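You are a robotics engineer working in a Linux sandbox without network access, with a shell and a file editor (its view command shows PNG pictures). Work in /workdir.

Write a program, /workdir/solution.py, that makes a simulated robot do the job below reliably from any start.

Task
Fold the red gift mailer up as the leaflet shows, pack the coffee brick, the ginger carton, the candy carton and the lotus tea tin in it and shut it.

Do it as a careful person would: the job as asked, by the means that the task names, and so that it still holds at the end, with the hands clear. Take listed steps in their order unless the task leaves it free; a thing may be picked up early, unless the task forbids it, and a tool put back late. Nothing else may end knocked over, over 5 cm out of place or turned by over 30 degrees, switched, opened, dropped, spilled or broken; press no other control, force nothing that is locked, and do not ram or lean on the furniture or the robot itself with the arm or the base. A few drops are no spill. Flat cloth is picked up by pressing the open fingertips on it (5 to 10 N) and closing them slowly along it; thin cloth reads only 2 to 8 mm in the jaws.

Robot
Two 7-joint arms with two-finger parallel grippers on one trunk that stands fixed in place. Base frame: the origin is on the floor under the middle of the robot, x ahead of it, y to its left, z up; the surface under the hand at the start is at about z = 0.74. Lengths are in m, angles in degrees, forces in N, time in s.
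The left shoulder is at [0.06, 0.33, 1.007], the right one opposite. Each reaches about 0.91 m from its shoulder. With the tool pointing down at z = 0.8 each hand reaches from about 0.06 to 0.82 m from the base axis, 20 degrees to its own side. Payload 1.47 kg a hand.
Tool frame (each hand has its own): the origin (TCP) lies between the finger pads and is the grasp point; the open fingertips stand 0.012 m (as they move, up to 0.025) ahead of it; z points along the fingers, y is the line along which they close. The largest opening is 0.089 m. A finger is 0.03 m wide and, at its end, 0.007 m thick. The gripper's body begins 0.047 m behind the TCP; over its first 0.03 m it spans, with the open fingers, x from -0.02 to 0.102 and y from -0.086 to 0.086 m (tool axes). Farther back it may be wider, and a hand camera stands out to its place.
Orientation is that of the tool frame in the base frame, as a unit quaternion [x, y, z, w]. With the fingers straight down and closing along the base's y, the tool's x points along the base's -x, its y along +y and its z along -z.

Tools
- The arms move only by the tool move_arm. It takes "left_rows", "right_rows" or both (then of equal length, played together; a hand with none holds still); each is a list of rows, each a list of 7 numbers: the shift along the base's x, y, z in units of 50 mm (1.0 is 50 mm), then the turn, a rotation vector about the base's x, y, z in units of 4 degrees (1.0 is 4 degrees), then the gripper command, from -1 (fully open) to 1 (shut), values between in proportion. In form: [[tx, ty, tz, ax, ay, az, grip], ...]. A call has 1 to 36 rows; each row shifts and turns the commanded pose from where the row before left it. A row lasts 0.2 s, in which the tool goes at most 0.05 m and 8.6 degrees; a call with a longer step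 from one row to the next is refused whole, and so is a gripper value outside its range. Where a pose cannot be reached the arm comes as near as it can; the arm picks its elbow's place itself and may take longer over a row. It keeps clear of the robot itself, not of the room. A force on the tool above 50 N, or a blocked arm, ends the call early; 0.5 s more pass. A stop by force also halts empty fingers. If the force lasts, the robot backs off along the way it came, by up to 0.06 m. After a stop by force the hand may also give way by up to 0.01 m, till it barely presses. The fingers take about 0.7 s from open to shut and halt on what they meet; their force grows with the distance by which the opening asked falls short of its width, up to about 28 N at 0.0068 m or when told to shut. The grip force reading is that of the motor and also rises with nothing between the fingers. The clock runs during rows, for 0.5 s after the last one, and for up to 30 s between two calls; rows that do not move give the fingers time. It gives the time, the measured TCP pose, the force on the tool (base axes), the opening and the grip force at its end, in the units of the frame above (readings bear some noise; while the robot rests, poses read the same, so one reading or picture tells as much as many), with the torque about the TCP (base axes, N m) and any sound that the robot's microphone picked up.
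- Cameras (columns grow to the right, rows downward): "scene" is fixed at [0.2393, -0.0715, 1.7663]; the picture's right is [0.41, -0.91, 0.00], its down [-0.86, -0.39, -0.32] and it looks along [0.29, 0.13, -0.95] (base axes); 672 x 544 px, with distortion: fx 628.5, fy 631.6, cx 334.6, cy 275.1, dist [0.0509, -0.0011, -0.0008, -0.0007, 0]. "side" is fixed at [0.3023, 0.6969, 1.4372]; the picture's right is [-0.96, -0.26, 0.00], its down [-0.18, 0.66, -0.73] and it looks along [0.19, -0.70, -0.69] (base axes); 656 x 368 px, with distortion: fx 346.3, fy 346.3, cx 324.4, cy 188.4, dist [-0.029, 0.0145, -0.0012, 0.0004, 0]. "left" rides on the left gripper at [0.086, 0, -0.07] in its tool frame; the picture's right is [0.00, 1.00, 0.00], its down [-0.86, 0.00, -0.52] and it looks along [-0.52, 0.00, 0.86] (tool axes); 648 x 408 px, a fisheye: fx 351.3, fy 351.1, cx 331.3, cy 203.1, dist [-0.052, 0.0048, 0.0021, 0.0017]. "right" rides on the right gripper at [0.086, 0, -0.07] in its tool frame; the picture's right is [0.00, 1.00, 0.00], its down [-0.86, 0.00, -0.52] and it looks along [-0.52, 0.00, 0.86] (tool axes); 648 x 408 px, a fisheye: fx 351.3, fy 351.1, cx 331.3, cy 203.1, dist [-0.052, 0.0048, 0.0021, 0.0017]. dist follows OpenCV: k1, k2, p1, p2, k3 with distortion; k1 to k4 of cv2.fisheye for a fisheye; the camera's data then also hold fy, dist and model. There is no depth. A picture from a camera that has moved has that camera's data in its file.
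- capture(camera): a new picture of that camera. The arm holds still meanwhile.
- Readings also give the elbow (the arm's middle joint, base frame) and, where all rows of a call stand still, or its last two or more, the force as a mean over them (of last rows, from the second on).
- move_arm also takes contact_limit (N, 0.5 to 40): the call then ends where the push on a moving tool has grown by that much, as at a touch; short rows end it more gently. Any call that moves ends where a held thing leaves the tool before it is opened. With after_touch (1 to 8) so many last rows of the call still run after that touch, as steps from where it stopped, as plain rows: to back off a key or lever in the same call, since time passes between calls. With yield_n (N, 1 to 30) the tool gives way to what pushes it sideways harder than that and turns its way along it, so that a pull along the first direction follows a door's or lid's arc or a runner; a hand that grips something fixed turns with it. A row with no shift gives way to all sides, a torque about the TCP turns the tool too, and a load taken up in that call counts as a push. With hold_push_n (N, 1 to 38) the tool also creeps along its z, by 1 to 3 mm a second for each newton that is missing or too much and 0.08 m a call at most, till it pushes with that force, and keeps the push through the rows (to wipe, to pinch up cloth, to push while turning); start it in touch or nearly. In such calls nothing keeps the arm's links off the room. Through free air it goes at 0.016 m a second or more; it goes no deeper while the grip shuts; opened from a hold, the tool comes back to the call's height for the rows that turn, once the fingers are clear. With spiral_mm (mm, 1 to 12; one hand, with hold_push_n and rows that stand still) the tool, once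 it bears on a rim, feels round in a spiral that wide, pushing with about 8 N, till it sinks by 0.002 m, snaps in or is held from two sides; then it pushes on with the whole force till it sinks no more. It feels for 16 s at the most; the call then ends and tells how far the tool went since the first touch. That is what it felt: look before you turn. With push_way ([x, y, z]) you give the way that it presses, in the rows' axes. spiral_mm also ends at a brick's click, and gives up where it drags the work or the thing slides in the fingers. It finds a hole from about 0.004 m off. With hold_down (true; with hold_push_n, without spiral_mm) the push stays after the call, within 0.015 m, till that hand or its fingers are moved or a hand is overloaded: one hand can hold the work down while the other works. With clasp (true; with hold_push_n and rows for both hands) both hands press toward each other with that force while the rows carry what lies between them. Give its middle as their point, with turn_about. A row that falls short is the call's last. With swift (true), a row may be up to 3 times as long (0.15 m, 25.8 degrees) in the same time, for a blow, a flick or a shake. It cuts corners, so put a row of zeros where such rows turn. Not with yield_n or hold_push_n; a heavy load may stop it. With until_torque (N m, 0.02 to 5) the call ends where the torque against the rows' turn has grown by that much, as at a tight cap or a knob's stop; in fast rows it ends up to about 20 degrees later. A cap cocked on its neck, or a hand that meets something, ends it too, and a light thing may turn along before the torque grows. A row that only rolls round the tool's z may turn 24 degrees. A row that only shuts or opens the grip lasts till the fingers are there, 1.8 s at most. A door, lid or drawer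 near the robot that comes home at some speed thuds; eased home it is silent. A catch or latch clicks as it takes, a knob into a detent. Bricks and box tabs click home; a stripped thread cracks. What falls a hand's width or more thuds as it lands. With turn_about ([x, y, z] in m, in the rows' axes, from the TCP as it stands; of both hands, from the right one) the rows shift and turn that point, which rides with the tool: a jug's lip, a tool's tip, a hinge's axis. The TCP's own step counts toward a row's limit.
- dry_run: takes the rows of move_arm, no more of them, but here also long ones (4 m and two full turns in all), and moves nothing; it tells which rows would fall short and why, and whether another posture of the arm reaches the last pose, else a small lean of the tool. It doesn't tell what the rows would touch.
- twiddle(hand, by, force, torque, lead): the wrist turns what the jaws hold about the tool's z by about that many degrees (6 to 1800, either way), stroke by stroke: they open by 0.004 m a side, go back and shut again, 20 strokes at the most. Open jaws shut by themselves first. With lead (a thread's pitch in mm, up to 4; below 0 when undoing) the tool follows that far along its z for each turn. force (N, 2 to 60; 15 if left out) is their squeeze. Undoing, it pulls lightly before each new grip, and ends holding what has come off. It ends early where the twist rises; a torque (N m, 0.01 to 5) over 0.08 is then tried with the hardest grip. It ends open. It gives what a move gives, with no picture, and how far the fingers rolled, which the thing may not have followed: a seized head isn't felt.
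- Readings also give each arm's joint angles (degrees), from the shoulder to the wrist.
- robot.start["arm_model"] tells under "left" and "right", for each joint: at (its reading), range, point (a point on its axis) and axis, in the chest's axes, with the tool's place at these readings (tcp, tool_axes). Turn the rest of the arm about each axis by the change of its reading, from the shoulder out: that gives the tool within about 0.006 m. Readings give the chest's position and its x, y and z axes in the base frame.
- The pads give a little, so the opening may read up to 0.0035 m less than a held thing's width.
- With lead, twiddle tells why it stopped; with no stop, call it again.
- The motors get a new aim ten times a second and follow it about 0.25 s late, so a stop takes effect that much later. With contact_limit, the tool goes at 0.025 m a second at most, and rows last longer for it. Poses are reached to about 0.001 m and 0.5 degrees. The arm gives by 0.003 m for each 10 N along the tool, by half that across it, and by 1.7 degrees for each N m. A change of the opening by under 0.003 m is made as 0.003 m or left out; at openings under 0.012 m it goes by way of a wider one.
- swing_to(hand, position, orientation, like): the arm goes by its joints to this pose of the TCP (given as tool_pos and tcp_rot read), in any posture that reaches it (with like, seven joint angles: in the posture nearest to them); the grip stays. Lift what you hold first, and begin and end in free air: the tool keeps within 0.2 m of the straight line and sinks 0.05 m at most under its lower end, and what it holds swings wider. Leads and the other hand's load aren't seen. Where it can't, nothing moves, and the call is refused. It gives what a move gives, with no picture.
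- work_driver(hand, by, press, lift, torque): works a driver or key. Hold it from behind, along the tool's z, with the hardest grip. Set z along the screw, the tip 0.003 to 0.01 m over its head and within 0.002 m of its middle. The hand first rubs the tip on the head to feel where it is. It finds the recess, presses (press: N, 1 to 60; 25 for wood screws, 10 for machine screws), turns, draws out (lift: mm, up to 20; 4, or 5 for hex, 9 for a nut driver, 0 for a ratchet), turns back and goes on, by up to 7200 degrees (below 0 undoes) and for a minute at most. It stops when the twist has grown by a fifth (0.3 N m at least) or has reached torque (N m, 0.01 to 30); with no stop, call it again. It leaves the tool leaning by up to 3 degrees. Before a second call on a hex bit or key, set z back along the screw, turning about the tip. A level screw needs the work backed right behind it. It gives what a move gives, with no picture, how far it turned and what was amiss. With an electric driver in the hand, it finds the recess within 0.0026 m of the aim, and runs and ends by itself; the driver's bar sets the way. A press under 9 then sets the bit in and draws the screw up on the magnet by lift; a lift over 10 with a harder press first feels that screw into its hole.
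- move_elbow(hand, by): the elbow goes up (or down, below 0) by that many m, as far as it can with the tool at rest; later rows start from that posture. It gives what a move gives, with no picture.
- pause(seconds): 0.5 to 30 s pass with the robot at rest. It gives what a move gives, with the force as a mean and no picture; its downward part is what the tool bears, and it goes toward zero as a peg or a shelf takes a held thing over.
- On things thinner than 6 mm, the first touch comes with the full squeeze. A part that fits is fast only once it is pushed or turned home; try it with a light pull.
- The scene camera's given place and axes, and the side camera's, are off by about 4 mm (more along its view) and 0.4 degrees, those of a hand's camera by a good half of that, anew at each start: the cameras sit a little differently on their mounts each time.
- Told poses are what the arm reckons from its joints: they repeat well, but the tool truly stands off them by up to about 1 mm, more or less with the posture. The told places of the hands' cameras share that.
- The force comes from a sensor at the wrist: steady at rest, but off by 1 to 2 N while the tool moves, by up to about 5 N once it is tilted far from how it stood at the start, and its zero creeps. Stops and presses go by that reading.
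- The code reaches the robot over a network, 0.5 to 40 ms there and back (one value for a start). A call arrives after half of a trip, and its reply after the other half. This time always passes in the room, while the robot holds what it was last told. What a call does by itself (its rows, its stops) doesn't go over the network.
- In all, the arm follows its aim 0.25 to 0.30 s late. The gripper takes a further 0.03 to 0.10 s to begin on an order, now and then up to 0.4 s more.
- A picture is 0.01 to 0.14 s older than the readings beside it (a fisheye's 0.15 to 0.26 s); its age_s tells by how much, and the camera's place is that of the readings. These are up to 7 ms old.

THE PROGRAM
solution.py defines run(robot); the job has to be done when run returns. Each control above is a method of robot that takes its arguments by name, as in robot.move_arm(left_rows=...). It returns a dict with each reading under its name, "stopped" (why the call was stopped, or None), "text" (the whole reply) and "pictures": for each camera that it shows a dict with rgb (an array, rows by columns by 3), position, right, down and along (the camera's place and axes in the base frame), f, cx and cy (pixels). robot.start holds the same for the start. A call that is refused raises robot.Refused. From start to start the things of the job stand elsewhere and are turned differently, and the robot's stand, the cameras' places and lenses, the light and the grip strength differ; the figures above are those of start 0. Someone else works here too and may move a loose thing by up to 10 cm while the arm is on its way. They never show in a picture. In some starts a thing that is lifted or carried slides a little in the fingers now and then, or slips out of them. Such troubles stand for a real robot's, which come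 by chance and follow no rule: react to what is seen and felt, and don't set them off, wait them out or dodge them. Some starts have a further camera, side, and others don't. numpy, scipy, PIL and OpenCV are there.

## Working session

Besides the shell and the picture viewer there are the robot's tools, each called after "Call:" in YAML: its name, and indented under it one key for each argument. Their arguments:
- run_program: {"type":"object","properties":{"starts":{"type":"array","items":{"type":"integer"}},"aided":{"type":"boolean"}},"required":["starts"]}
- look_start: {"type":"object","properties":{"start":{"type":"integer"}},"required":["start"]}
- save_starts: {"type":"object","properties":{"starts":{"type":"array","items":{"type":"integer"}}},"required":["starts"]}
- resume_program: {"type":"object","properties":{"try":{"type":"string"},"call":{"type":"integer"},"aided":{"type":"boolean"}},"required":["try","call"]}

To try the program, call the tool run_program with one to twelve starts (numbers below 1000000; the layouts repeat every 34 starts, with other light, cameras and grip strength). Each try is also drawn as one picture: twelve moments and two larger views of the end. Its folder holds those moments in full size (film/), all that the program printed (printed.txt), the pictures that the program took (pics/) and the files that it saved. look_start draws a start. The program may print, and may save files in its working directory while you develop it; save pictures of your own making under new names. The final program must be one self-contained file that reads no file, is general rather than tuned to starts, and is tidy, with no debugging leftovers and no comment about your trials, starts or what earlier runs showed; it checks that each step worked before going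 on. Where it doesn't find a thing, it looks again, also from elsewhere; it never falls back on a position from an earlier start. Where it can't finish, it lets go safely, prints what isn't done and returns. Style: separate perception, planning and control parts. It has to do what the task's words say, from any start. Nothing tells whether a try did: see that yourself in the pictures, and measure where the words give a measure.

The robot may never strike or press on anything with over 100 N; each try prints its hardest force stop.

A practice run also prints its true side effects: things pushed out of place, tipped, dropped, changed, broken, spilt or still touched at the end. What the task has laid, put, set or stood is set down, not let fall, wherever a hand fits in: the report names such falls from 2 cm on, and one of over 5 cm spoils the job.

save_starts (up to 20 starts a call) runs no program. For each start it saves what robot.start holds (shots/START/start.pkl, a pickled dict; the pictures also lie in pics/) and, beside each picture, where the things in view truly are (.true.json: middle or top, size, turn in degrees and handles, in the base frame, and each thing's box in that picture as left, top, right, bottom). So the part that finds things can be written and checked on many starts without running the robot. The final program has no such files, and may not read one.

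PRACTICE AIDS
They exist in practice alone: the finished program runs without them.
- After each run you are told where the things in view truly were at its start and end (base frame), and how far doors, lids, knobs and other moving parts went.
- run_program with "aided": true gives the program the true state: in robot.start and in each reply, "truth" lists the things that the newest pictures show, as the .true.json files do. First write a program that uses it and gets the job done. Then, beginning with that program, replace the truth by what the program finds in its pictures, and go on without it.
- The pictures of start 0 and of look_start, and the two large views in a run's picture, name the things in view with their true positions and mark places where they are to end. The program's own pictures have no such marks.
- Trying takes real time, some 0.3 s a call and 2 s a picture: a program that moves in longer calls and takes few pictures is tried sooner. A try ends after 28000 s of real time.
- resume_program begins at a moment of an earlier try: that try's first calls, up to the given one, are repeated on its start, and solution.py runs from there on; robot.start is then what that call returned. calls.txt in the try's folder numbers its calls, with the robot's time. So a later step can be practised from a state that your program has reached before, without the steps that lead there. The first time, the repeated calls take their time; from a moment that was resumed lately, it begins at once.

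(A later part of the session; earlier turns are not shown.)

```bash
cd /workdir; cat src/e_blank.py src/f_pack.py src/g_lid.py src/h_job.py
```

```text
# ======================================================================================
# Planning: making room and laying the blank straight
# ======================================================================================

FACING = on_table(0, 0, -90)
PIVOT = np.array([0.0, 45.0, 0.0])
TURNING_RADIUS = 253.0
NEAREST = 420.0
TRAY = on_table(500, 0, -90)
PACKING = on_table(535, 0, -90)


def overview(side):
    return FACING @ tool((side * 260, 420, 370), leaning(0, 10), -Y, FULL_GAP)


def survey(arms, eyes):
    """Look over the whole table with both hands from three heights."""
    arms.move({side: [(overview(side), FULL_GAP)] for side in SIDES})
    arms.stand({side: overview(side) for side in SIDES})
    views = eyes.look(*SIDES, scene=True)
    for stand in (lambda side: tool((side * 240, 520, 300), leaning(side * 28), -side * X, FULL_GAP),
                  lambda side: tool((side * 170, 480, 240), -Z, (side * 0.35, -0.94, 0), FULL_GAP)):
        arms.move({side: [FACING @ stand(side)] for side in SIDES}, settle=1)
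        views += eyes.look(*SIDES)
    eyes.read_table(views)
    for name in GOODS:
        if name not in eyes.goods:
            seek_goods(arms, eyes, name, RIGHT)


def working_place(table):
    """Where the blank lies straight before the robot, on the table and free to turn past the leaflet."""
    edge = GRID[np.argmax(table.from_edge(GRID[:, 0] * (1, 0, 1)) > 0), 0, 0]
    x = max(edge + 135, NEAREST)
    while x > edge and table.from_leaflet(apply(on_table(x, 0, -90), PIVOT[None]))[0] < TURNING_RADIUS + 15:
        x -= CELL
    return on_table(x, 0, -90)


def next_stroke(box, goal):
    """Where one stroke takes the blank: first to the goal's turning point, then round it."""
    pivot = apply(goal, PIVOT)
    angle = wrap(yaw_of(goal) - yaw_of(box))
    angle *= 1 / np.ceil(abs(angle) / 62 + 1e-9) if np.linalg.norm(apply(box, PIVOT) - pivot) < 35 else 0
    return on_table(*pivot[:2], yaw_of(box) + angle) @ shift(*-PIVOT)


def between(box, goal, share):
    return blend(box @ shift(*PIVOT), goal @ shift(*PIVOT), share) @ shift(*-PIVOT)


def ground_needed(box, goal):
    """The cells that the blank sweeps on its way to the goal, and those where the hands work low."""
    ground = np.zeros(GRID.shape[:2], np.uint8)

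    def cover_with(corners):
        cv2.fillPoly(ground, [np.round(cells_of(corners)[:, ::-1]).astype(np.int32)], 1)

    while apart(box, goal) > 1:
        stroke = next_stroke(box, goal)
        for share in np.linspace(0, 1, 12):
            for face in MAILER_FACES[::2]:
                cover_with(apply(between(box, stroke, share), face.border))
        box = stroke
    for frame, half, near, far in ((goal, 245, -120, 290), (TRAY, 245, -120, 125), (TRAY, 360, -50, 15)):
        cover_with(apply(frame, [(-half, near, 0), (half, near, 0), (half, far, 0), (-half, far, 0)]))
    return ground > 0


def in_the_way(eyes, name, ground):
    cells = GRID[ground]
    return distance_to(cells, eyes.goods[name], GOODS[name]) < 12


def clear_ground(arms, eyes, ground):
    """Park the goods that lie on ground which is needed."""
    for _ in range(3):
        for name in GOODS:
            if name in eyes.goods and in_the_way(eyes, name, ground):
                side = side_of(eyes.goods[name])
                park(arms, eyes, name, ground)
                arms.go(side, raised(arms.aim[side], 60))
    if any(in_the_way(eyes, name, ground) for name in eyes.goods):
        raise Trouble("the goods could not be moved out of the way")


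def slide_blank(arms, eyes, goal):
    """Press two fingertips on the blank and draw it one stroke toward the goal."""
    def fingers(places, z):
        middle = yaw_of(between(box, stroke, 0.5))
        return {side: [(on_table(*apply(place, PIVOT)[:2], yaw_of(place) - middle - 90)
                        @ tool((side * 125, 0, z), leaning(side * 8), (-side * 0.5, -0.87, 0)), 0) for place in places]
                for side in SIDES}

    box = eyes.mailer.box
    stroke = next_stroke(box, goal)
    arms.grip(dict.fromkeys(SIDES, 0))
    arms.stand({side: path[0][0] for side, path in fingers([box], 170).items()})
    box = eyes.find_mailer(eyes.look(*SIDES, scene=True)).box
    if apart(box, goal) < 16:
        return True
    stroke = next_stroke(box, goal)
    arms.move(fingers([box], 12))
    arms.move(fingers([box], CARD - 1.5), pace=6, settle=1)
    note("pressing", ["scene"])
    way = [between(box, stroke, share) for share in steps(0, 1.1, 0.1)]
    arms.move(fingers(way, CARD - 1.5), pace=14, spin_pace=5, settle=1)
    note("drawn", ["scene"])
    arms.move(fingers([between(box, stroke, 1.1)], 40))
    eyes.mailer = Mailer(stroke)
    return False


def lay_blank(arms, eyes):
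    for side in sorted(SIDES, key=lambda side: side * arms.pose(side)[1, 3], reverse=True):
        for posture in (ELBOW_UP, ELBOW_OUT):
            arms.swing(side, FACING @ tool((side * 300, 520, 350), -Z, -side * X), posture)
    survey(arms, eyes)
    goal = working_place(eyes.table)
    log("goal", goal[:2, 3])
    clear_ground(arms, eyes, ground_needed(eyes.mailer.box, goal))
    if not any(slide_blank(arms, eyes, goal) for _ in range(16)):
        raise Trouble("the blank could not be laid straight")
    survey(arms, eyes)


# ======================================================================================
# Planning: packing
# ======================================================================================

# Where the goods go on the mailer's floor, in an order that leaves the fingers room.
SLOTS = {
    "coffee brick": (-34.5, -24.5),
    "candy carton": (48.5, -17.5),
    "ginger carton": (38.5, 30.5),
    "lotus tea tin": (-48.0, 29.5),
}


def slot(box, name):
    return box @ shift(*SLOTS[name], CARD)


def in_slot(box, grip, side):
    """The tool pose that holds one of the goods in its slot."""
    direction = 180 + 90 * side if grip.name == "candy carton" else 0
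    return slot(box, grip.name) @ turn(Z, direction - grip.direction) @ grip.pose


def look_inside(arms, eyes, name, side):
    """Look into the mailer for one of the goods; tells whether it can stay as it lies."""
    box, last = eyes.mailer.box, eyes.goods[name]
    stand = box @ tool((side * 100, -20, 175), leaning(side * 35), -side * X)
    arms.go(side, (halfway(arms.aim[side], stand, side), 0), stand, settle=1)
    views = eyes.look(side)
    note("put " + name, [NAME[side]]); inbox()
    eyes.goods[name] = slot(box, name)
    if eyes.sees_packed(name, views):
        return True
    if eyes.find_goods(name, views, box):
        return False
    if eyes.sees_inside(name, views):
        return True
    eyes.goods[name] = last
    arms.go(side, raised(stand, 90))
    recover(arms, eyes, name, side)
    return False


def try_packing(arms, eyes, name, side):
    """Take one of the goods round the lid and set it in its slot; tells whether it is packed."""
    def outside(pose):
        x, y, z = apply(inverse(box), pose[:3, 3])
        return moved_to(pose, apply(box, (side * max(side * x, 290), -30 if inside else min(y, 120), z)))

    box, inside = eyes.mailer.box, eyes.mailer.contains(eyes.goods[name][:3, 3])
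    gate = box @ tool((side * 300, -60, 160), -Z, side * -0.5 * X - Y)
    arms.go(side, halfway(arms.aim[side], gate, side))
    arms.stand({side: gate})
    grip = take(arms, eyes, packing_grips(name), side)
    if grip is None:
        if park(arms, eyes, name, ground_needed(TRAY, TRAY)):
            return False
        require(inside, f"no grip fits the {name}")
        return True
    start = arms.aim[side]
    gate = moved_to(in_slot(box, grip, side), apply(box, (side * 270, -50, start[2, 3] - TABLE)))
    height = carrying_height(eyes, name, start, outside(start), gate)
    way = [raised(pose, height) for pose in (start, outside(start), halfway(outside(start), gate, side), gate)]
    gate = raised(gate, max(height, OVER_GOODS))
    if carry(arms, eyes, grip, side, *way, gate):
        slide = slide_in_hand(eyes.look(side), name, arms.pose(side), inverse(grip.pose))
        inhand(grip, side)
        box = eyes.find_mailer(eyes.look(-side, scene=True), {"lid": 4}).box
        goal = shift(*-slide * unit(in_slot(box, grip, side)[:3, 0] * (1, 1, 0))) @ in_slot(box, grip, side)
        above = raised(goal, OVER_WALL - CARD)
        if carry(arms, eyes, grip, side, raised(gate, above[2, 3] - gate[2, 3]), above, raised(goal, 30)):
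            set_down(arms, grip, side, goal, grip.width + 6)
            eyes.goods[name] = slot(box, name)
    if inside or distance_to(eyes.goods[name][None, :3, 3], box, (2 * SIDE_X, 2 * WALL_Y, WALL_HEIGHT)) < 50:
        return look_inside(arms, eyes, name, side)
    recover(arms, eyes, name, side)
    return False


def pack(arms, eyes, name):
    for _ in range(6):
        side = side_of(eyes.goods[name])
        packed = try_packing(arms, eyes, name, side)
        above, watch = raised(arms.aim[side], 40), before(eyes.mailer.box, side)
        arms.go(side, above, halfway(above, watch, side), watch)
        if packed:
            return
    raise Trouble(f"the {name} could not be packed")


# ======================================================================================
# Planning: shutting the lid
# ======================================================================================

BACK = 89.0
TIPPED = 44.0


def abreast(box, side):
    """A hand's place for looking across the mailer's top from low down."""
    return box @ tool((side * 220, -90, 80), leaning(side * 40), -Y)


def on_flap(box, flap, lid, angle=0.0):
    return box @ folded(flap, {flap: angle, "back": BACK, "lid": lid})


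def on_wing(box, side, lid, wing=0.0):
    pinch = tool((side * (WING_X + 22), LID_Y + 62, MID), (-side * sin(40), -cos(40), 0), -side * X, CARD)
    return on_flap(box, ("wing", side), lid, wing) @ pinch


def on_tuck(box, side, lid, tuck=0.0):
    pinch = tool((side * 64, TUCK_Y + 21, MID), (-side * sin(70), -cos(70), 0), -Y, CARD)
    return on_flap(box, "tuck", lid, tuck) @ pinch


def pinch_flaps(arms, grips):
    arms.move({side: [(backed(grip, 65), 40)] for side, grip in grips.items()})
    arms.move({side: [grip] for side, grip in grips.items()}, pace=25)
    arms.pinch(grips, "a flap of the lid")


def bend_tuck(arms, box, lid, side):
    """Give the tuck flap a lasting bend while the other hand holds the lid by its wing."""
    other = -side
    pinch_flaps(arms, {other: on_wing(box, other, lid)})
    outside = box @ tool((side * 330, 20, 280), -Z, Y)
    arms.stand({side: outside}, ELBOW_UP)
    arms.go(side, backed(on_tuck(box, side, lid), 150))
    pinch_flaps(arms, {side: on_tuck(box, side, lid)})
    note("tuck pinched")
    arms.go(side, *(on_tuck(box, side, lid, angle) for angle in steps(0, 112, 8)))
    arms.wait(4)
    note("tuck over")
    arms.go(side, *(on_tuck(box, side, lid, angle) for angle in steps(112, 64, 8)))
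    leave(arms, side)
    arms.go(side, backed(arms.aim[side], 80))
    arms.stand({side: outside})
    arms.stand({side: beside(box, side)}, ELBOW_LOW)
    note("tuck left")


def enter_wings(arms, box, lid, side):
    """Fold both wings in and tip the lid until they run inside the side walls."""
    pinch_flaps(arms, {side: on_wing(box, side, lid)})
    note("wings pinched")
    arms.move({hand: [on_wing(box, hand, lid, angle) for angle in steps(0, 92, 8)] for hand in SIDES})
    note("wings in")
    arms.move({hand: [on_wing(box, hand, angle, 92) for angle in steps(lid, TIPPED, 6)] for hand in SIDES})
    require(all(map(arms.holds, SIDES)), "a wing left the fingers")
    note("lid tipped", ['side', 'scene'])


def on_lid(box, lid, clear=0.0, out=76.0):
    """Both fingertips over the lid's face, this far out from its crease."""
    spot = apply(folded("lid", {"back": BACK, "lid": lid}), (0, LID_Y + out, -clear))
    return box @ tool(spot, leaning(0, np.interp(lid, (66, 88), (10, 0))), Y, 50, (-15, 0))


def enter_tuck(arms, box, side):
    """One hand leaves its wing to press the lid down; then the other steers the tuck flap in behind the front wall."""
    def guide(lid, tuck, along=38.0):
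        spot = apply(folded("tuck", {"back": BACK, "lid": lid, "tuck": tuck}), (0, TUCK_Y + along, 0))
        return box @ tool(spot + (0, -5, -4), leaning(0, -42), side * X)

    def moved(pose, *by):
        return shift(*box[:3, :3] @ by) @ pose

    def leave_wing(hand):
        arms.grip({hand: 24})
        clear = backed(arms.aim[hand], 56)
        arms.go(hand, clear, moved(clear, hand * 45, 0, 0), box @ tool((hand * 160, -30, 130), leaning(-hand * 10, -55), Y),
                box @ tool((hand * 195, -5, 170), leaning(-hand * 15, -20), Y))

    other = -side
    aside = box @ tool((other * 185, -20, 170), leaning(0, -20), side * X)
    leave_wing(side)
    above = on_lid(box, TIPPED, 30)
    arms.go(side, (moved(above, side * 130, 0, 40), 50), moved(above, 0, 0, 30), above)
    arms.go(side, on_lid(box, TIPPED, 6), on_lid(box, TIPPED + 3), pace=10)
    note("presser on", ['side', 'scene'])
    leave_wing(other)
    arms.go(other, (aside, 0))
    arms.move({side: [on_lid(box, angle) for angle in steps(TIPPED + 3, 57, 3)],
               other: [moved(guide(54, 40), other * 90, -20, 20)]})
    arms.go(other, moved(guide(54, 40), 0, -10, 0))
    note("lid half", ['side', 'scene'])
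    arms.go(other, *(guide(54, angle) for angle in steps(40, 120, 8)), pace=20)
    note("tuck pushed", ['side', 'scene'])
    arms.move({side: [on_lid(box, angle) for angle in (60, 64, 68, 72, 76)],
               other: [guide(*place) for place in ((57, 120), (60, 120), (63, 119), (66, 117, 35), (69, 113, 30))]})
    note("tuck in", ['side', 'scene'])
    arms.go(other, moved(arms.aim[other], 0, -25, 5), moved(arms.aim[other], other * 110, -25, 40), aside)
    note("guide off", ['side', 'scene'])


def tuck_flaps_in(arms, eyes):
    arms.stand({side: beside(eyes.mailer.box, side) for side in SIDES}, ELBOW_LOW)
    mailer = eyes.find_mailer(eyes.look(*SIDES, scene=True), {"lid": 6, "tuck": 6, ("wing", LEFT): 6, ("wing", RIGHT): 6})
    box, lid = mailer.box, mailer.angles["lid"]
    require(lid < 15, "the lid does not stand open")
    bend_tuck(arms, box, lid, RIGHT)
    enter_wings(arms, box, lid, RIGHT)
    enter_tuck(arms, box, RIGHT)
    mailer.angles.update({"lid": 75, "tuck": 90, ("wing", LEFT): 90, ("wing", RIGHT): 90})


def press_lid_shut(arms, eyes):
    box, side = eyes.mailer.box, RIGHT
    above = on_lid(box, 74)
    if apart(arms.aim[side], above) > 40:
        arms.go(side, (halfway(arms.aim[side], raised(above, 110), side), 50), raised(above, 110), above)
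    met = arms.feel({side: on_lid(box, 91)}, 14)
    log("feel", met, apply(inverse(box), arms.pose(side)[:3, 3]))
    note("pressed", ['side', 'scene'])
    arms.go(side, raised(arms.aim[side], 15), shift(-26) @ raised(arms.aim[side], 15))
    arms.feel({side: on_lid(box, 90, -7, 102)}, 10)
    log("feel", apply(inverse(box), arms.pose(side)[:3, 3]))
    arms.wait(4)
    note("pressed front", ['side', 'scene'])
    arms.go(side, on_lid(box, 90, 70, 102))
    arms.move({hand: [halfway(arms.aim[hand], before(box, hand), hand)] for hand in SIDES})
    arms.stand({hand: before(box, hand) for hand in SIDES})
    arms.move({hand: [abreast(box, hand)] for hand in SIDES}, settle=1)
    views = eyes.look(*SIDES, scene=True)
    arms.move({hand: [before(box, hand)] for hand in SIDES})
    mailer = eyes.find_mailer(views, {"lid": 6}, {"lid": 85})
    note("shut", ['side', 'scene'])
    require(likeliest(views, mailer, "lid", (90, 87, 84, 80, 70, 50)) > 85, "the lid is not down")
    require(likeliest(views, mailer, "tuck", (90, 60, 30)) == 90, "the tuck flap is not in")


# ======================================================================================
# The job
# ======================================================================================

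STEPS = {
    "fold the front wall up": fold_front_wall,
    "fold the back wall up": fold_back_wall,
    "turn the four ears in": turn_ears_in,
    "fold the right side wall": fold_right_side,
    "fold the left side wall": fold_left_side,
    **{f"pack the {name}": partial(pack, name=name) for name in SLOTS},
    "tuck the lid's flaps in": tuck_flaps_in,
    "press the lid shut": press_lid_shut,
}


def carry_out(arms, eyes, step):
    """Do a step, starting it anew from a fresh look if it goes wrong; tells whether it got done."""
    for attempt in range(4):
        try:
            if attempt and eyes.mailer and eyes.mailer.angles:
                arms.move({side: [halfway(arms.aim[side], before(eyes.mailer.box, side), side)] for side in SIDES})
                look_over(arms, eyes, WALLS)
            step(arms, eyes)
            return True
        except (Trouble, arms.robot.Refused) as trouble:
            print("Trouble:", trouble)
            note("trouble", ["side", "scene"])
            arms.withdraw()
            if isinstance(trouble, Stuck):
                break
    return False


def run(robot):
    arms = Arms(robot)
    eyes = Eyes(robot, arms)
    for index, step in enumerate(STEPS.values()):
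        if not carry_out(arms, eyes, step):
            print("Not done:", "; ".join(list(STEPS)[index:]))
            return
    print("The mailer is folded, packed and shut.")
```

```bash
cd /workdir; cat src/f_fold.py
```

```text
# ======================================================================================
# Planning: folding the tray
# ======================================================================================

SET_TIME = 6.0
HANGING = on_table(430, 0, -90)
HELD = 88.0
WALLS = {"front": 6, "back": 6, "lid": 5}


def before(box, side):
    """A hand's place for looking at the mailer from the front."""
    return box @ tool((side * 220, -90, 230), leaning(side * 22), -Y)


def beside(box, side):
    """A hand's place for looking down on the mailer from its side."""
    return box @ tool((side * 230, -10, 260), leaning(side * 40), -side * X)


def ear_pinch(side):
    return tool((side * (EAR_X + 13), -89, MID), -side * X, -Y, CARD)


def wall_pinch(side, wide):
    """A grip on the flat front wall from its free edge; a wide one leans away from the other hand."""
    if wide:
        return tool((side * 58, -91, MID), (-side * sin(24), cos(24), 0), -side * X, CARD)
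    return tool((side * 28, -91, MID), Y, -side * X, CARD)


def wing_pinch(side):
    return tool((side * 112, 200, MID), (-side * cos(12), -sin(12), 0), Y, CARD)


def on_front(box, side, angle, wide=False):
    return box @ folded("front", {"front": angle}) @ wall_pinch(side, wide)


def lift_ear(arms, eyes, box, side):
    """Catch a front ear's edge with one pad and bend the ear up, while the other hand holds the blank down."""
    def pad(x, z, lean=4.0):
        return box @ tool((side * x, -86, z), leaning(side * lean), -Y, 60, (0, -side * 30)), 60

    def holder(z):
        return box @ tool((-side * 45, -86, z), leaning(-side * 20), -Y, 0, (0, side * 4.4)), 0

    other = -side
    arms.move({other: [holder(40)], side: [pad(162, 40)]})
    arms.move({other: [holder(5)], side: [pad(162, 2)]}, pace=12, settle=1)
    arms.press(other, 16)
    require(apart(eyes.find_mailer(eyes.look(*SIDES, scene=True)).box, box) < 14, "the blank is not where it was")
    free, x, z = arms.force(side), 162.0, 2.0
    while (arms.force(side) - free)[2] < 0.6 and z > -3:
        z -= 0.8
        arms.go(side, pad(x, z), settle=2)
    while side * (arms.force(side) - free) @ box[:3, 0] < 5.5:
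        x -= 1.5
        if x < 140:
            raise Trouble("the pad missed the ear's edge")
        arms.go(side, pad(x, z), settle=2)
    edge = apply(inverse(box) @ arms.pose(side), (0, -side * 30, finger_reach(60))) * (side, 1, 1)
    load = edge[0] - x
    arms.go(side, *(pad(edge[0] - EAR_LENGTH * (1 - cos(a)) - load * cos(a),
                        z + (edge[2] - z) * min(1, a / 10) + (EAR_LENGTH - load) * sin(a), 4 + a / 4)
                    for a in steps(0, 42, 2)), settle=1)
    arms.go(side, pad(165, 36, 14), pace=12)


def pinch_ear(arms, box, side):
    def ramp(x, z):
        return box @ tool((side * x, -86, z), leaning(side * 35), -Y, 40, (0, -side * 20)), 40

    grip = box @ folded(("front ear", side), {("front ear", side): 55}) @ ear_pinch(side)
    arms.go(side, ramp(165, 12))
    arms.go(side, ramp(163, 5), ramp(118, 5), (grip, 14), pace=7)
    arms.pinch([side], "a front ear")


def raise_front(arms, box, side):
    """Raise the front wall by its pinched ear, hand the wall over and flatten the ear again."""
    def on_ear(angle):
        return box @ folded(("front ear", side), {("front ear", side): 55, "front": angle}) @ ear_pinch(side)

    other = -side
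    arms.lift_off(other)
    arms.go(other, (backed(on_front(box, other, 80), 110), 30))
    arms.go(side, *map(on_ear, steps(0, 64, 5)))
    note("wall up")
    arms.go(other, backed(on_front(box, other, 64), 50), on_front(box, other, 64), pace=20)
    arms.pinch([other], "the front wall")
    note("handover")
    arms.grip({side: 30})
    arms.go(side, on_ear(64) @ shift(x=55, z=-20))

    def flatten(x, y, z=18):
        return box @ tool((side * x, y, z), leaning(side * 10), -Y, 0, (15, 0)), 0

    arms.move({other: [on_front(box, other, a) for a in (72, 80, 88)],
               side: [flatten(160, 0, 90), flatten(145, -15, 50), flatten(145, -15)]})
    arms.go(side, flatten(147, -60), flatten(145, -82), pace=14)
    note("ear flat")
    arms.go(side, flatten(147, -50), flatten(200, -30, 110))


def set_front(arms, eyes, side):
    """Draw the blank straight by its pinched front wall and bend that well past upright so that it stays up."""
    box = on_table(np.clip(eyes.mailer.box[0, 3], NEAREST, TRAY[0, 3]), 0, -90)
    eyes.mailer = Mailer(box, {**eyes.mailer.angles, "front": 75})
    arms.go(side, on_front(box, side, 88), pace=20)
    arms.go(side, *(on_front(box, side, a) for a in steps(88, 140, 6)))
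    arms.wait(SET_TIME)
    note("front over")
    arms.go(side, *(on_front(box, side, a) for a in steps(140, 84, 8)))


def raise_back(arms, eyes, goal, side):
    """Let the blank hang by its front wall, take a wing and fold the back wall while setting it down at the goal."""
    def on_wing(where, angle, lead):
        return where @ folded("lid", {"back": angle, "lid": lead}) @ wing_pinch(side)

    other, start, box, height, held = -side, eyes.mailer.box, HANGING, 210, 60
    ready = box @ tool((side * 230, 150, 290), leaning(side * 40), Y)
    arms.go(side, ready @ turn(Z, side * -170), ready @ turn(Z, side * -85), ready)
    lifting = ((start, 3, 70), (start, 20, held), (start, 90, held), (box, height, held))
    arms.move({other: [on_front(raised(where, lift), other, angle) for where, lift, angle in lifting],
               side: [(ready, 60)]}, settle=2)
    for _ in range(3):
        require(arms.holds(other), "the blank slipped out of the fingers")
        slope, back = eyes.find_slope(eyes.look(*SIDES, scene=True), box, height, held)
        grip = on_wing(tipped(box, height, slope), back, -2)
        arms.go(side, raised(backed(grip, 110), 60), backed(grip, 60))
        arms.go(side, grip, pace=20)
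        note("at wing")
        arms.grip({side: 0})
        if arms.holds(side):
            break
        arms.go(side, (backed(grip, 60), 60), raised(backed(grip, 110), 60), ready, settle=2)
    require(arms.holds(side), "the fingers missed a lid wing")
    paths = {side: [], other: []}
    for angle in steps(0, 100, 5):
        share = min(1.0, (1 - cos(angle)) / 0.5)
        where = blend(box, goal, share)
        lift = np.interp(angle, (0, 15, 65), (height, height - 30, 0))
        paths[other].append(on_front(raised(where, lift), other, np.interp(angle, (0, 40, 80, 100), (held, 98, 98, 76))))
        paths[side].append(on_wing(tipped(where, lift + 1, slope * max(0, 1 - angle / 35)), angle, min(angle / 2, 8)))
    eyes.mailer = Mailer(goal, {"front": 75, "back": 10})
    arms.move(paths, carrying=True)
    note("back up")
    require(all(map(arms.holds, SIDES)), "the blank slipped out of the fingers")


def set_back(arms, box, side):
    """Bend the back wall well past upright so that it stays up; the lid is bent back out of the way."""
    def on_wing(angle, slope):
        return box @ folded("lid", {"back": angle, "lid": slope - angle}) @ wing_pinch(side)

    other = -side
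    arms.go(side, on_wing(106, 115), on_wing(112, 122))
    arms.grip({other: 24})
    clear = backed(on_front(box, other, 76), 50)
    arms.go(other, clear, *(shift(*box[:3, :3] @ (other * x, -30, z)) @ clear for x, z in ((30, 0), (130, 20))))
    arms.go(side, *(on_wing(a, np.interp(a, (112, 122, 146), (122, 130, 108))) for a in steps(112, 146, 4)))
    arms.wait(SET_TIME)
    note("back over",['scene','side'])
    arms.go(side, *(on_wing(a, np.interp(a, (110, 146), (84, 108))) for a in steps(146, 110, 8)))
    arms.grip({side: 60})
    arms.go(side, backed(on_wing(100, 78), 70))
    note("released",['scene','side'])


def take_front(arms, box, side):
    """Pinch the standing front wall from above."""
    grip = on_front(box, side, HELD - 4, True)
    arms.go(side, (backed(grip, 55), 45))
    arms.go(side, grip, pace=25)
    arms.pinch([side], "the front wall")
    arms.go(side, on_front(box, side, HELD, True))


def leave(arms, side, gap=30):
    arms.grip({side: gap})
    arms.go(side, backed(arms.aim[side], 65))


def fold_ears(arms, box, side):
    """Sweep a fingertip round the two ears of one side while the other hand holds the front wall."""
    def back(angle):
        z = np.interp(angle, (-25, 50, 140), (20, 34, 26))
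        tip = apply(folded(("back ear", side), {"back": 80, ("back ear", side): angle}), (side * 146, 81, 0))
        corner = np.interp(angle, (60, 110), (15, -15)), 0
        return box @ tool((tip[0], tip[1], z), leaning(side * 48), -Y, 0, corner), 0

    def front(angle, z=20):
        tip = apply(folded(("front ear", side), {"front": HELD, ("front ear", side): angle}), (side * 146, -80, 0))
        corner = np.interp(angle, (60, 110), (-15, 15)), side * 7
        return box @ tool((tip[0], tip[1], z), leaning(side * 12), -Y, 0, corner), 0

    def outside(waypoint, x, z):
        return shift(*box[:3, :3] @ (side * x, 0, z)) @ waypoint[0], 0

    arms.go(side, outside(back(-25), 70, 70), outside(back(-25), 10, 10), back(-25))
    arms.go(side, *map(back, steps(-25, 158, 10)))
    arms.wait(3)
    note("back ear",['side','scene'])
    arms.go(side, *map(back, steps(158, 60, 20)), outside(back(60), 60, 60), outside(front(-35), 30, 70), front(-35))
    arms.go(side, *map(front, steps(-35, 158, 10)))
    arms.wait(3)
    note("front ear")
    arms.go(side, *map(front, steps(158, 70, 20)), front(70, 90))
    note("ears",['side','scene'])


def take_back(arms, box, side, angle, goal):
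    """Pinch a back ear and draw the back wall up by it."""
    grip = box @ tool((side * (EAR_X + 1), 33, 30), -Z, -Y, CARD)
    arms.go(side, (raised(grip, 60), 40), settle=1)
    arms.go(side, grip, pace=25)
    arms.pinch([side], "a back ear")
    crease = apply(box, (0, WALL_Y, MID))
    arms.go(side, *(turn(box[:3, 0], (goal - angle) * share, crease) @ grip for share in (0.5, 1)), pace=5, settle=1)


def take_ears(arms, box, side):
    """Pinch both ears of one side together."""
    grip = box @ tool((side * EAR_X, 0, 21), -Z, -Y, CARD)
    arms.go(side, (raised(grip, 65), 40), settle=1)
    arms.go(side, grip, pace=25, settle=1)
    arms.grip({side: 12})
    arms.pinch([side], "the ears")


def square_walls(arms, eyes, side):
    """Push the pinched ears down, which draws the front and back walls upright."""
    angles = eyes.mailer.angles
    for _ in range(5):
        lacking = min(89 - (angles["front"] + angles["back"]) / 2, 91.5 - max(angles["front"], angles["back"]))
        if lacking < 1.3:
            break
        arms.go(side, raised(arms.aim[side], -0.9 * lacking - 1), pace=4, settle=1)
        note("pushed")
        expected = {wall: angles[wall] + 0.8 * lacking for wall in ("front", "back")}
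        angles = eyes.find_mailer(eyes.look(*SIDES, scene=True), {"front": 4, "back": 4, "lid": 3}, expected).angles
    arms.relax(side)
    note("relaxed", ["side", "scene"])


def straddle(box, side, inner, outer, z):
    """The fingers astride a side wall, with their pads this far from the mailer's middle."""
    return box @ tool((side * (inner + outer) / 2, -5, z), -Z, -Y, outer - inner), outer - inner


def roll_side(arms, box, side):
    """Tilt the mailer to get a finger under a side wall, raise the wall and roll it over the ears."""
    def finger(x, z, lean, gap=0.0, y=-12.0):
        """The finger nearer the mailer's middle, placed by the back of its tip."""
        return box @ tool((side * x, y, z), leaning(side * lean), -Y, gap, (0, side * (gap / 2 + 7))), gap

    def under(angle):
        return finger(SIDE_X + 102 * cos(angle), 102 * sin(angle), np.interp(angle, (20, 90), (50, 15)))

    def over(angle):
        lean, gap = np.interp(angle, (0, 70), (15, 0)), np.interp(angle, (10, 70), (0, 56))
        return finger(SIDE_X - 4 - 43 * sin(angle), 62 + 43 * cos(angle), lean, gap, -5)

    def tilted(angle):
        return box @ turn(Y, -side * angle, -side * SIDE_X * X) @ inverse(box) @ holding

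    other = -side
    holding = arms.aim[other]
    arms.move({other: [tilted(3), tilted(9)], side: [finger(260, 90, 35), finger(255, 25, 50)]})
    arms.go(side, finger(245, 16, 50), finger(208, 16, 50), pace=20)
    note("under")
    arms.move({other: [tilted(a) for a in (6, 3, 1, 0)], side: [under(a) for a in (16, 24, 30, 36)]})
    arms.go(side, *map(under, steps(36, 90, 8)), *map(over, steps(0, 90, 10)))
    wall("over", side)


def regather_side(arms, box, side):
    """Get the fingers round a side wall that has sprung part way open, and stand it up."""
    def swung(angle):
        pose, gap = straddle(box, side, 63, 119, 62)
        return box @ turn(Y, side * angle, side * SIDE_X * X) @ inverse(box) @ pose, gap

    arms.go(side, straddle(box, side, 80, 136, 110), (backed(swung(45)[0], 45), 56))
    arms.go(side, *map(swung, (45, 30, 15, 0)), pace=15)


def latch_side(arms, box, side):
    """Draw the inner wall down and stroke it until its two tabs click into the floor; tells whether they did."""
    def go(*places, **options):
        arms.go(side, *(straddle(box, side, *place) for place in places), **options)

    clicks = arms.clicks + 2
    go((63, 119, 52), (65, 109, 48), (68, 108, 36), (73, 108, 20), (76, 108, 6), pace=8)
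    go((80, 106, 6), (84, 105.5, 6), (88, 105, 7), (92, 105, 8), settle=1)
    wall("nearly", side)
    arms.grip({side: 0})
    wall("pinched", side)
    arms.go(side, straddle(box, side, 100, 109, 9)[0], pace=4, settle=1)
    wall("drawn", side)
    go((98, 112, 9), settle=3)
    wall("eased", side)
    go((99, 113, 3), pace=2, settle=2)
    wall("stroked", side)
    go((86, 114, 5), settle=1)
    wall("opened", side)
    go((86, 114, 78))
    seat_side(arms, box, side)
    wall("seated", side)
    return arms.clicks >= clicks


def seat_side(arms, box, side):
    """Press on a rolled wall's top until its tabs are home."""
    def tip(z):
        return box @ tool((side * 99, -5, z), -Z, -Y), 0

    arms.go(side, tip(78), tip(70), settle=2)
    free, z = arms.force(side), 62
    while (arms.force(side) - free)[2] < 22 and z > 44:
        z -= 3
        arms.go(side, tip(z), pace=4, settle=1)
    arms.go(side, tip(78))


def fold_side(arms, box, side):
    roll_side(arms, box, side)
    for attempt in range(4):
        with suppress(Trouble):
            if attempt:
                print(f"The {NAME[side]} side wall has not clicked home yet.")
                regather_side(arms, box, side)
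            if latch_side(arms, box, side):
                return
    raise Stuck("the tabs of a side wall did not click home")


def on_side(box, side, z=32):
    return box @ tool((side * 100, -5, z), -Z, -Y, 9)


def take_side(arms, box, side):
    """Pinch a finished side wall from above."""
    arms.go(side, (on_side(box, side, 78), 30), settle=1)
    arms.go(side, on_side(box, side), pace=25)
    arms.pinch([side], "a side wall", 9)


def look_over(arms, eyes, loose, expected=None):
    """Stand back with both hands and see how the mailer stands."""
    box = eyes.mailer.box
    arms.stand({LEFT: beside(box, LEFT), RIGHT: before(box, RIGHT)})
    views = eyes.look(*SIDES, scene=True)
    eyes.find_mailer(views, loose, expected)
    return views


def rolled(side):
    return {(panel, side): 90 for panel in ("outer", "strip", "inner", "front ear", "back ear")}


def stand_ready(arms):
    """Bring the hands into the postures in which they fold the front and back walls."""
    for side, posture in ((LEFT, ELBOW_WIDE), (RIGHT, ELBOW_OUT)):
        arms.stand({side: FACING @ tool((side * 200, 420, 200), -Z, -Y)}, posture)


def fold_front_wall(arms, eyes):
    lay_blank(arms, eyes)
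    keep("laid")
    box = eyes.mailer.box
    stand_ready(arms)
    lift_ear(arms, eyes, box, RIGHT)
    note("ear lifted")
    pinch_ear(arms, box, RIGHT)
    note("ear pinched")
    raise_front(arms, box, RIGHT)
    set_front(arms, eyes, LEFT)


def fold_back_wall(arms, eyes):
    if not arms.holds(LEFT):
        grip = on_front(eyes.mailer.box, LEFT, eyes.mailer.angles["front"] + 4)
        stand_ready(arms)
        arms.go(LEFT, (halfway(arms.aim[LEFT], backed(grip, 110), LEFT), 45), backed(grip, 110), backed(grip, 55))
        arms.go(LEFT, grip, pace=20)
        arms.pinch([LEFT], "the front wall")
        note("retaken")
        set_front(arms, eyes, LEFT)
    raise_back(arms, eyes, TRAY, RIGHT)
    set_back(arms, TRAY, RIGHT)
    arms.go(RIGHT, raised(arms.aim[RIGHT], 40))
    eyes.mailer = Mailer(TRAY @ shift(y=-12), {"front": 77, "back": 75, "lid": -10})
    look_over(arms, eyes, {"front": 8, "back": 8, "lid": 10, ("front ear", RIGHT): 10})
    require(min(eyes.mailer.angles["front"], eyes.mailer.angles["back"]) > 55, "a wall did not stay up")


def turn_ears_in(arms, eyes):
    box = eyes.mailer.box
    take_front(arms, box, LEFT)
    fold_ears(arms, box, RIGHT)
    arms.stand({RIGHT: beside(box, RIGHT)})
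    take_front(arms, box, RIGHT)
    leave(arms, LEFT)
    fold_ears(arms, box, LEFT)
    leave(arms, RIGHT)
    ears = [(ear, side) for ear in ("front ear", "back ear") for side in SIDES]
    views = look_over(arms, eyes, {**WALLS, **dict.fromkeys(ears, 4)}, {"front": 80, "back": 68, **dict.fromkeys(ears, 86)})
    note("ears done", ["side", "scene"])
    require(all(likeliest(views, eyes.mailer, ear, (86, 20, 0)) == 86 for ear in ears), "an ear did not stay in")


def fold_right_side(arms, eyes):
    mailer = eyes.mailer
    take_back(arms, mailer.box, RIGHT, mailer.angles["back"], mailer.angles["front"] + 1)
    note("back taken", ["side", "scene"])
    box = eyes.find_mailer(eyes.look(*SIDES, scene=True), WALLS, {"back": mailer.angles["front"]}).box
    take_ears(arms, box, LEFT)
    note("ears pinched", ["side", "scene"])
    leave(arms, RIGHT)
    arms.stand({RIGHT: beside(box, RIGHT)})
    square_walls(arms, eyes, LEFT)
    fold_side(arms, eyes.mailer.box, RIGHT)
    eyes.mailer.angles.update(rolled(RIGHT), front=89, back=89)


def fold_left_side(arms, eyes):
    box = eyes.mailer.box
    take_side(arms, box, RIGHT)
    leave(arms, LEFT)
    fold_side(arms, box, LEFT)
    eyes.mailer = Mailer(PACKING, {**eyes.mailer.angles, **rolled(LEFT)})
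    arms.go(RIGHT, on_side(PACKING, RIGHT), pace=15, settle=1)
    leave(arms, RIGHT)
    arms.stand({side: before(PACKING, side) for side in SIDES})
    views = eyes.look(*SIDES, scene=True)
    mailer = eyes.find_mailer(views, {"lid": 8})
    note("tray", ["side", "scene"])
    require(all(likeliest(views, mailer, ("outer", side), (90, 45, 10)) == 90 for side in SIDES), "a side wall sprang open")
```

```bash
cd /workdir; cat dev/mk.sh; cat dev/log.py; cat dev/final.py; cat dev/stage_slip.txt; ls dev
```

```text
#!/bin/sh
cd /workdir; cat src/[a-z]*.py dev/real.py > solution.py; printf 'def main(arms):\n' >> solution.py; sed 's/^/    /' >> solution.py; python -m py_compile solution.py
import sys,re,glob
# log.py run start [from-regex] [to-regex] ; env J=1 shows joints
import os
f=(glob.glob(f'runs/{sys.argv[1]}_*start{sys.argv[2]}/log.txt')+glob.glob(f'runs/{sys.argv[1]}_*start{sys.argv[2]}/printed.txt'))[0]; L=open(f).read().split('\n')
on=len(sys.argv)<4; out=[]
for l in L:
    if not on and re.search(sys.argv[3],l): on=True
    if not on: continue
    if l.startswith('     l F'):
        if not os.environ.get('J'): l=re.sub(r'( -?\d+){7}( \||$)',' ',l)
        out[-1]+=' ::'+re.sub(r' +',' ',l)
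    elif 'the force on the tool changed by' in l: pass
    else:
        l=re.sub(r'\["(left|right) joints allow.*','',l); l=re.sub(r'\(\[(.*?), (.*?), (.*?)\], (.*?), (.*?)\)',lambda m:'(%.0f %.0f %.0f %s/%s)'%(float(m[1])*1e3,float(m[2])*1e3,float(m[3])*1e3-741,m[4],m[5]),l); out.append(re.sub(r' +',' ',l)[:200])
    if len(sys.argv)>4 and re.search(sys.argv[4],l): break
print('\n'.join(out))
"""Builds the final solution.py: src without the development lines."""
import glob,re,ast,sys
src=''.join(open(f).read() for f in sorted(glob.glob('/workdir/src/[a-z]*.py')))
out=[l for l in src.split('\n') if not re.match(r'\s+(note|report|wall|inhand|inbox|log|keep)\(',l)]
s='\n'.join(out).replace('met = arms.feel','arms.feel')
T=ast.parse(s); import builtins
defined={n.name for n in ast.walk(T) if isinstance(n,(ast.FunctionDef,ast.ClassDef))}|{n.id for n in ast.walk(T) if isinstance(n,ast.Name) and isinstance(n.ctx,ast.Store)}|{a.arg for n in ast.walk(T) if isinstance(n,ast.arguments) for a in n.args+n.kwonlyargs+[x for x in(n.vararg,n.kwarg) if x]}|{(a.asname or a.name) for n in ast.walk(T) if isinstance(n,(ast.Import,ast.ImportFrom)) for a in n.names}|{n.name for n in ast.walk(T) if isinstance(n,ast.ExceptHandler)}
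used={n.id for n in ast.walk(T) if isinstance(n,ast.Name) and isinstance(n.ctx,ast.Load)}; attrs={n.attr for n in ast.walk(T) if isinstance(n,ast.Attribute)}
print('undefined',used-defined-set(dir(builtins)),'unused',{d for d in defined-used-attrs if d and not d.startswith('_')})
print('lines',len(out),'longest',max(map(len,out)))
open(sys.argv[1] if len(sys.argv)>1 else '/workdir/solution.py','w').write(s)
restore('074_start133/s1')
_move=Arms.move; staged=[1]
def move(self,paths,**k):
    n=max(map(len,paths.values()))
    if staged and len(paths)==2 and n==LEN:
        staged.pop()
        _move(self,{s:p[:CUT] for s,p in paths.items()},**k)
        self.grip({WHO:45})
        if WHO==RIGHT: self.go(WHO,backed(self.aim[WHO],50))
        self.wait(1.0); note('dropped',['side','scene']); self.grip({WHO:0})
        if k.get('carrying'): raise Slipped('staged')
        paths={s:p[min(CUT,len(p)-1):] for s,p in paths.items()}
    return _move(self,paths,**k)
Arms.move=move
job(1,2)
arm.py
blank.npy
clear.py
crop.py
e1.py
e2.py
e3.py
e4.py
e5.py
ends.py
final.py
g1.py
g2.py
geo.py
go.py
ikfit.py
j1.py
j2.py
j3.py
j4.py
j5.py
j6.py
j7.py
j8.py
j9.py
jl.sh
jsim.py
k1.py
k2.py
k3.py
k4.py
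k5.py
kin.py
lib0.py
log.py
m1.py
m2.py
mk.sh
mock.py
p1.py
p2.py
p3.py
post.py
real.py
sgo.py
sim.py
stage_slip.txt
summ.py
summ2.py
sv.py
t1.py
vv.py
```

```bash
cd /workdir; cat dev/real.py; ls runs | tail -30; ls runs/084_start152; cat runs/084_start152/printed.txt; sed -n 365,470p runs/084_start152/calls.txt | cut -c1-200
```

```text
import builtins,pickle
LOGF=open('log.txt','w')
def log(*a,**k): builtins.print(*a,file=LOGF,flush=True)
print=log
def keep(tag):
    pickle.dump(dict(mounts=eyes.mounts,box=eyes.mailer.box,angles=eyes.mailer.angles,goods=eyes.goods,table=vars(eyes.table),asked=ARMS.asked,aim=ARMS.aim),open(tag+'.pkl','wb')); print('KEPT',tag,ARMS.reading['time'])
def restore(path):
    d=pickle.load(open('/workdir/runs/'+path+'.pkl','rb')); eyes.mounts=d['mounts']; eyes.mailer=Mailer(d['box'],d['angles']); eyes.goods=d['goods']; eyes.table=Table.__new__(Table); vars(eyes.table).update(d['table']); ARMS.asked=d['asked']; ARMS.aim=d['aim']
np.set_printoptions(precision=1,suppress=True,linewidth=200)
SH={'front wall':'F','back wall':'B','lid':'L','tuck flap':'T','right outer wall':'Ro','right wall top':'Rt','right inner wall':'Ri','left outer wall':'Lo','left wall top':'Lt','left inner wall':'Li','right front ear':'rf','left front ear':'lf','right back ear':'rb','left back ear':'lb','right lid wing':'rw','left lid wing':'lw'}
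CAMS=['side']; INBOX=False
def truth(cams=None):
    T={}
    for c in cams or CAMS:
        for t in ROBOT.capture(camera=c).get('truth',[]): T[t['name']]=t
    return T
def note(tag,cams=None):
    T=truth(['side','scene','left','right'] if INBOX else cams); LAST.update(T); m=T.get('red gift mailer'); r=ARMS.reading
    print(f'[{tag}] t',r['time'],(m['centre'],m['yaw'],m['tilt']) if m else None,' '.join(f"{v}={T['red gift mailer '+k]['now']:.0f}" for k,v in SH.items() if 'red gift mailer '+k in T and abs(T['red gift mailer '+k]['now'])>1.5))
    INBOX and inbox()
    print('    ',' | '.join(f"{NAME[s][0]} F{ARMS.force(s)} w{ARMS.gap(s):.1f} "+' '.join('%.0f'%a for a in r[NAME[s]+'_joint angles']) for s in SIDES))
    return T
def tb():
    for c in('scene','side','left','right'):
        t=truth([c]).get('red gift mailer')
        if t: return on_table(t['centre'][0]*1e3,t['centre'][1]*1e3,t['yaw'])
def tg(name):
    for c in('scene','side','left','right'):
        t=truth([c]).get(name)
        if t: return on_table(t['centre'][0]*1e3,t['centre'][1]*1e3,t['yaw'])
LAST={}
def inhand(grip,side):
    t=LAST.get(grip.name)
    if t:
        e=ARMS.pose(side)@inverse(grip.pose); c=apply(inverse(e),np.array(t['centre'])*1e3)-(0,0,GOODS[grip.name][2]/2)
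        print('   inhand',grip.name,c,'yaw %.0f'%wrap(t['yaw']-yaw_of(e),180),'tilt',t['tilt'])
def inbox():
    m=LAST.get('red gift mailer')
    if m:
        b=on_table(m['centre'][0]*1e3,m['centre'][1]*1e3,m['yaw'])
        print('   inbox',' | '.join('%s %s %.0f/%s'%(n[:3],apply(inverse(b),np.array(LAST[n]['centre'])*1e3),wrap(LAST[n]['yaw']-m['yaw'],180),LAST[n]['tilt']) for n in GOODS if n in LAST and np.hypot(*apply(inverse(b),np.array(LAST[n]['centre'])*1e3)[:2])<150))
KEY={'front':'front wall','back':'back wall','lid':'lid','tuck':'tuck flap'}
def tname(p): return 'red gift mailer '+(KEY[p] if p in KEY else NAME[p[1]]+' '+{'outer':'outer wall','inner':'inner wall','strip':'wall top','wing':'lid wing'}.get(p[0],p[0]))
def report(tag,what,fit,extra=()):
    if isinstance(what,Mailer):
        t=LAST.get('red gift mailer'); f=figures_of(what.box)
        e=np.array([f[0]-t['centre'][0]*1e3,f[1]-t['centre'][1]*1e3,wrap(f[2]-t['yaw'])]) if t else None
        ang=' '.join('%s=%.0f(%s)'%(SH[tname(p)[16:]],what.angles[p],'%.0f'%LAST[tname(p)]['now'] if tname(p) in LAST else '?') for p in dict(extra))
        print('   see',tag,f,'err',e,ang,'n',fit.support,'%.2f'%fit.share)
    else:
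        t=LAST.get(tag); f=np.array([*what[:2,3],yaw_of(what)])
        e=np.array([f[0]-t['centre'][0]*1e3,f[1]-t['centre'][1]*1e3,0 if 'tin' in tag else wrap(f[2]-t['yaw'],180)]) if t else None
        print('   see',tag,f,'err',e,'n',fit.support,'%.2f'%fit.share,'like %.2f'%extra)
KEYS=[]
class Spy:
    def __init__(s,r): s.r=r; s.start=r.start; s.Refused=r.Refused
    def __getattr__(s,k):
        f=getattr(s.r,k)
        def g(**kw):
            r=f(**kw); t=r.get('text','')
            LAST.update({t['name']:t for t in r.get('truth') or []}) if k=='capture' else LAST.clear()
            if k!='capture':
                odd=[l for l in t.split('\n') if l and not l.startswith(('time','left_','right_','chest','truth','truly')) and 'joints allow' not in l]
                if odd and 'heard' in t and not KEYS: KEYS.append(1); print('KEYS',[(k,v) for k,v in r.items() if 'heard' in k or 'sound' in k])
                if odd: print('   >>',r.get('time'),' / '.join(odd)[:330])
            return r
        return g
_ca=Arms._check_arrival
def _check(self,sides,settled=False):
    for s in sides:
        d=self.pose(s)[:3,3]-self.aim[s][:3,3]; f=np.linalg.norm(self.force(s))
        if np.linalg.norm(d)>2+0.6*f: print('   miss',NAME[s],self.reading['time'],d,'F %.1f'%f,[l for l in self.reading['text'].split('\n') if 'allow' in l or 'short' in l])
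    _ca(self,sides,settled)
Arms._check_arrival=_check
def run(robot):
    global ROBOT,ARMS,eyes
    ROBOT=Spy(robot); ARMS=Arms(ROBOT); eyes=Eyes(ROBOT,ARMS)
    try: main(ARMS)
    except Trouble as e: print('TROUBLE',e); builtins.print('TROUBLE',e); note('trouble')
    finally:
        if RECORD: dump()
REC=[]
_look=Eyes.look
def _rec(self,*sides,scene=False):
    V=_look(self,*sides,scene=scene)
    if RECORD:
        for v in V: REC.append(dict(cam=v.camera,pic=v.lens,hands={s:self.arms.pose(s) for s in SIDES},gaps={s:self.arms.gap(s) for s in SIDES},truth=dict(LAST),t=self.arms.reading['time']))
    return V
Eyes.look=_rec; RECORD=True
def dump(name='survey.pkl'):
    import pickle; pickle.dump(REC,open(name,'wb'))
def wall(tag,side):
    T=truth(['side','scene','left','right']); n='red gift mailer '+NAME[side]; m=T.get('red gift mailer')
    try: o,t,i=(T[n+k]['now'] for k in(' outer wall',' wall top',' inner wall'))
    except KeyError: print(tag,'?'); return
    x=SIDE_X+59.1*cos(o)+6.8*cos(o+t)+60*cos(o+t+i); z=MID+59.1*sin(o)+6.8*sin(o+t)+60*sin(o+t+i)
    print('<%s> %.1f %.1f %.1f tab x %.1f z %.1f'%(tag,o,t,i,x,z),' '.join('%s=%.1f'%(SH[k],T['red gift mailer '+k]['now']) for k in ('front wall','back wall',NAME[side]+' front ear',NAME[side]+' back ear') if 'red gift mailer '+k in T),m and (m['centre'],m['tilt']),'F',ARMS.force(side),'w %.1f'%ARMS.gap(side),'tip',apply(inverse(eyes.mailer.box)@ARMS.pose(side),(0,0,finger_reach(ARMS.gap(side)))),'clicks',ARMS.clicks)

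def job(first=0,last=99):
    for i,(name,step) in list(enumerate(STEPS.items()))[first:last]:
        if not carry_out(ARMS,eyes,step):
            log('NOT DONE',name); builtins.print('NOT DONE',name); return
        keep('s%d'%(i+1))
    builtins.print('done')
076_start133
077_start133
078_start133
079_start133
080_start133
081_start133
082_start133
083_start134
083_start135
083_start136
083_start137
083_start138
083_start139
083_start140
083_start141
083_start142
083_start143
083_start144
083_start167
084_start145
084_start146
084_start147
084_start148
084_start149
084_start150
084_start151
084_start152
084_start153
084_start154
084_start155
calls.txt
film
film.png
pics
printed.txt
solution.py
The lotus tea tin is not where it was.
The lotus tea tin slipped out of the fingers.
Trouble: the lotus tea tin could not be gripped
The lotus tea tin is not where it was.
The lotus tea tin is not where it was.
The lotus tea tin is not where it was.
The lotus tea tin is not where it was.
The lotus tea tin is not where it was.
The lotus tea tin is not where it was.
The lotus tea tin is not where it was.
The lotus tea tin is not where it was.
Trouble: the lotus tea tin could not be gripped
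The lotus tea tin is not where it was.
The lotus tea tin slipped out of the fingers.
Trouble: the right hand fell short of a pose by 91 mm and 77 degrees
Trouble: the right hand fell short of a pose by 88 mm and 75 degrees
Trouble: the right hand fell short of a pose by 89 mm and 76 degrees
Trouble: the right hand fell short of a pose by 94 mm and 78 degrees
Not done: tuck the lid's flaps in; press the lid shut
365 523.9 s capture
366 527.3 s move_arm
367 528.5 s move_arm
368 529.7 s move_arm
369 530.6 s swing_to
370 532.6 s move_arm
371 532.6 s capture
372 534.1 s move_arm
373 536.1 s move_arm
374 538.0 s move_arm
375 541.0 s move_arm
376 541.1 s capture
377 541.1 s capture
378 541.2 s capture
379 543.6 s move_arm
380 544.8 s move_arm
381 545.8 s move_arm
382 549.3 s move_arm
383 549.4 s capture
384 550.8 s move_arm
385 552.8 s move_arm
386 552.8 s capture
387 554.6 s move_arm
388 554.6 s capture
389 556.3 s move_arm
390 559.5 s move_arm
391 561.0 s move_arm
392 562.0 s move_arm
393 565.6 s move_arm
394 565.7 s capture
395 567.4 s move_arm
396 568.6 s move_arm
397 569.8 s move_arm
398 570.6 s swing_to
399 572.2 s move_arm
400 572.2 s capture
401 574.2 s move_arm
402 576.0 s move_arm
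403 577.0 s move_arm
404 578.2 s move_arm
405 578.2 s capture
406 579.7 s move_arm
407 581.8 s move_arm
408 582.8 s move_arm
409 584.0 s move_arm
410 584.0 s capture
411 585.5 s move_arm
412 587.1 s move_arm
413 588.1 s move_arm
414 589.3 s move_arm
415 589.3 s capture
416 590.7 s move_arm
417 592.4 s move_arm
418 593.4 s move_arm
419 594.6 s move_arm
420 594.7 s capture
421 596.1 s move_arm
422 597.8 s move_arm
423 598.8 s move_arm
424 600.0 s move_arm
425 600.0 s capture
426 601.5 s move_arm
427 603.1 s move_arm
428 604.1 s move_arm
429 605.3 s move_arm
430 605.3 s capture
431 606.7 s move_arm
432 608.5 s move_arm
433 609.5 s move_arm
434 610.7 s move_arm
435 610.7 s capture
436 612.1 s move_arm
437 613.8 s move_arm
438 614.8 s move_arm
439 615.9 s pause
440 617.5 s move_arm
441 620.5 s move_arm
442 621.6 s move_arm
443 624.4 s move_arm
444 625.4 s swing_to
445 626.2 s swing_to
446 626.2 s capture
447 626.3 s capture
448 626.3 s capture
449 627.7 s move_arm
450 628.7 s move_arm
451 629.6 s swing_to
452 631.6 s move_arm
453 631.7 s capture
454 633.1 s move_arm
455 634.9 s move_arm
456 635.9 s move_arm
457 637.0 s move_arm
458 637.1 s capture
459 638.5 s move_arm
460 640.2 s move_arm
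461 641.2 s move_arm
462 642.4 s move_arm
463 642.4 s capture
464 643.9 s move_arm
465 645.5 s move_arm
466 646.5 s move_arm
467 647.7 s move_arm
468 647.8 s capture
469 649.2 s move_arm
470 650.8 s move_arm
```

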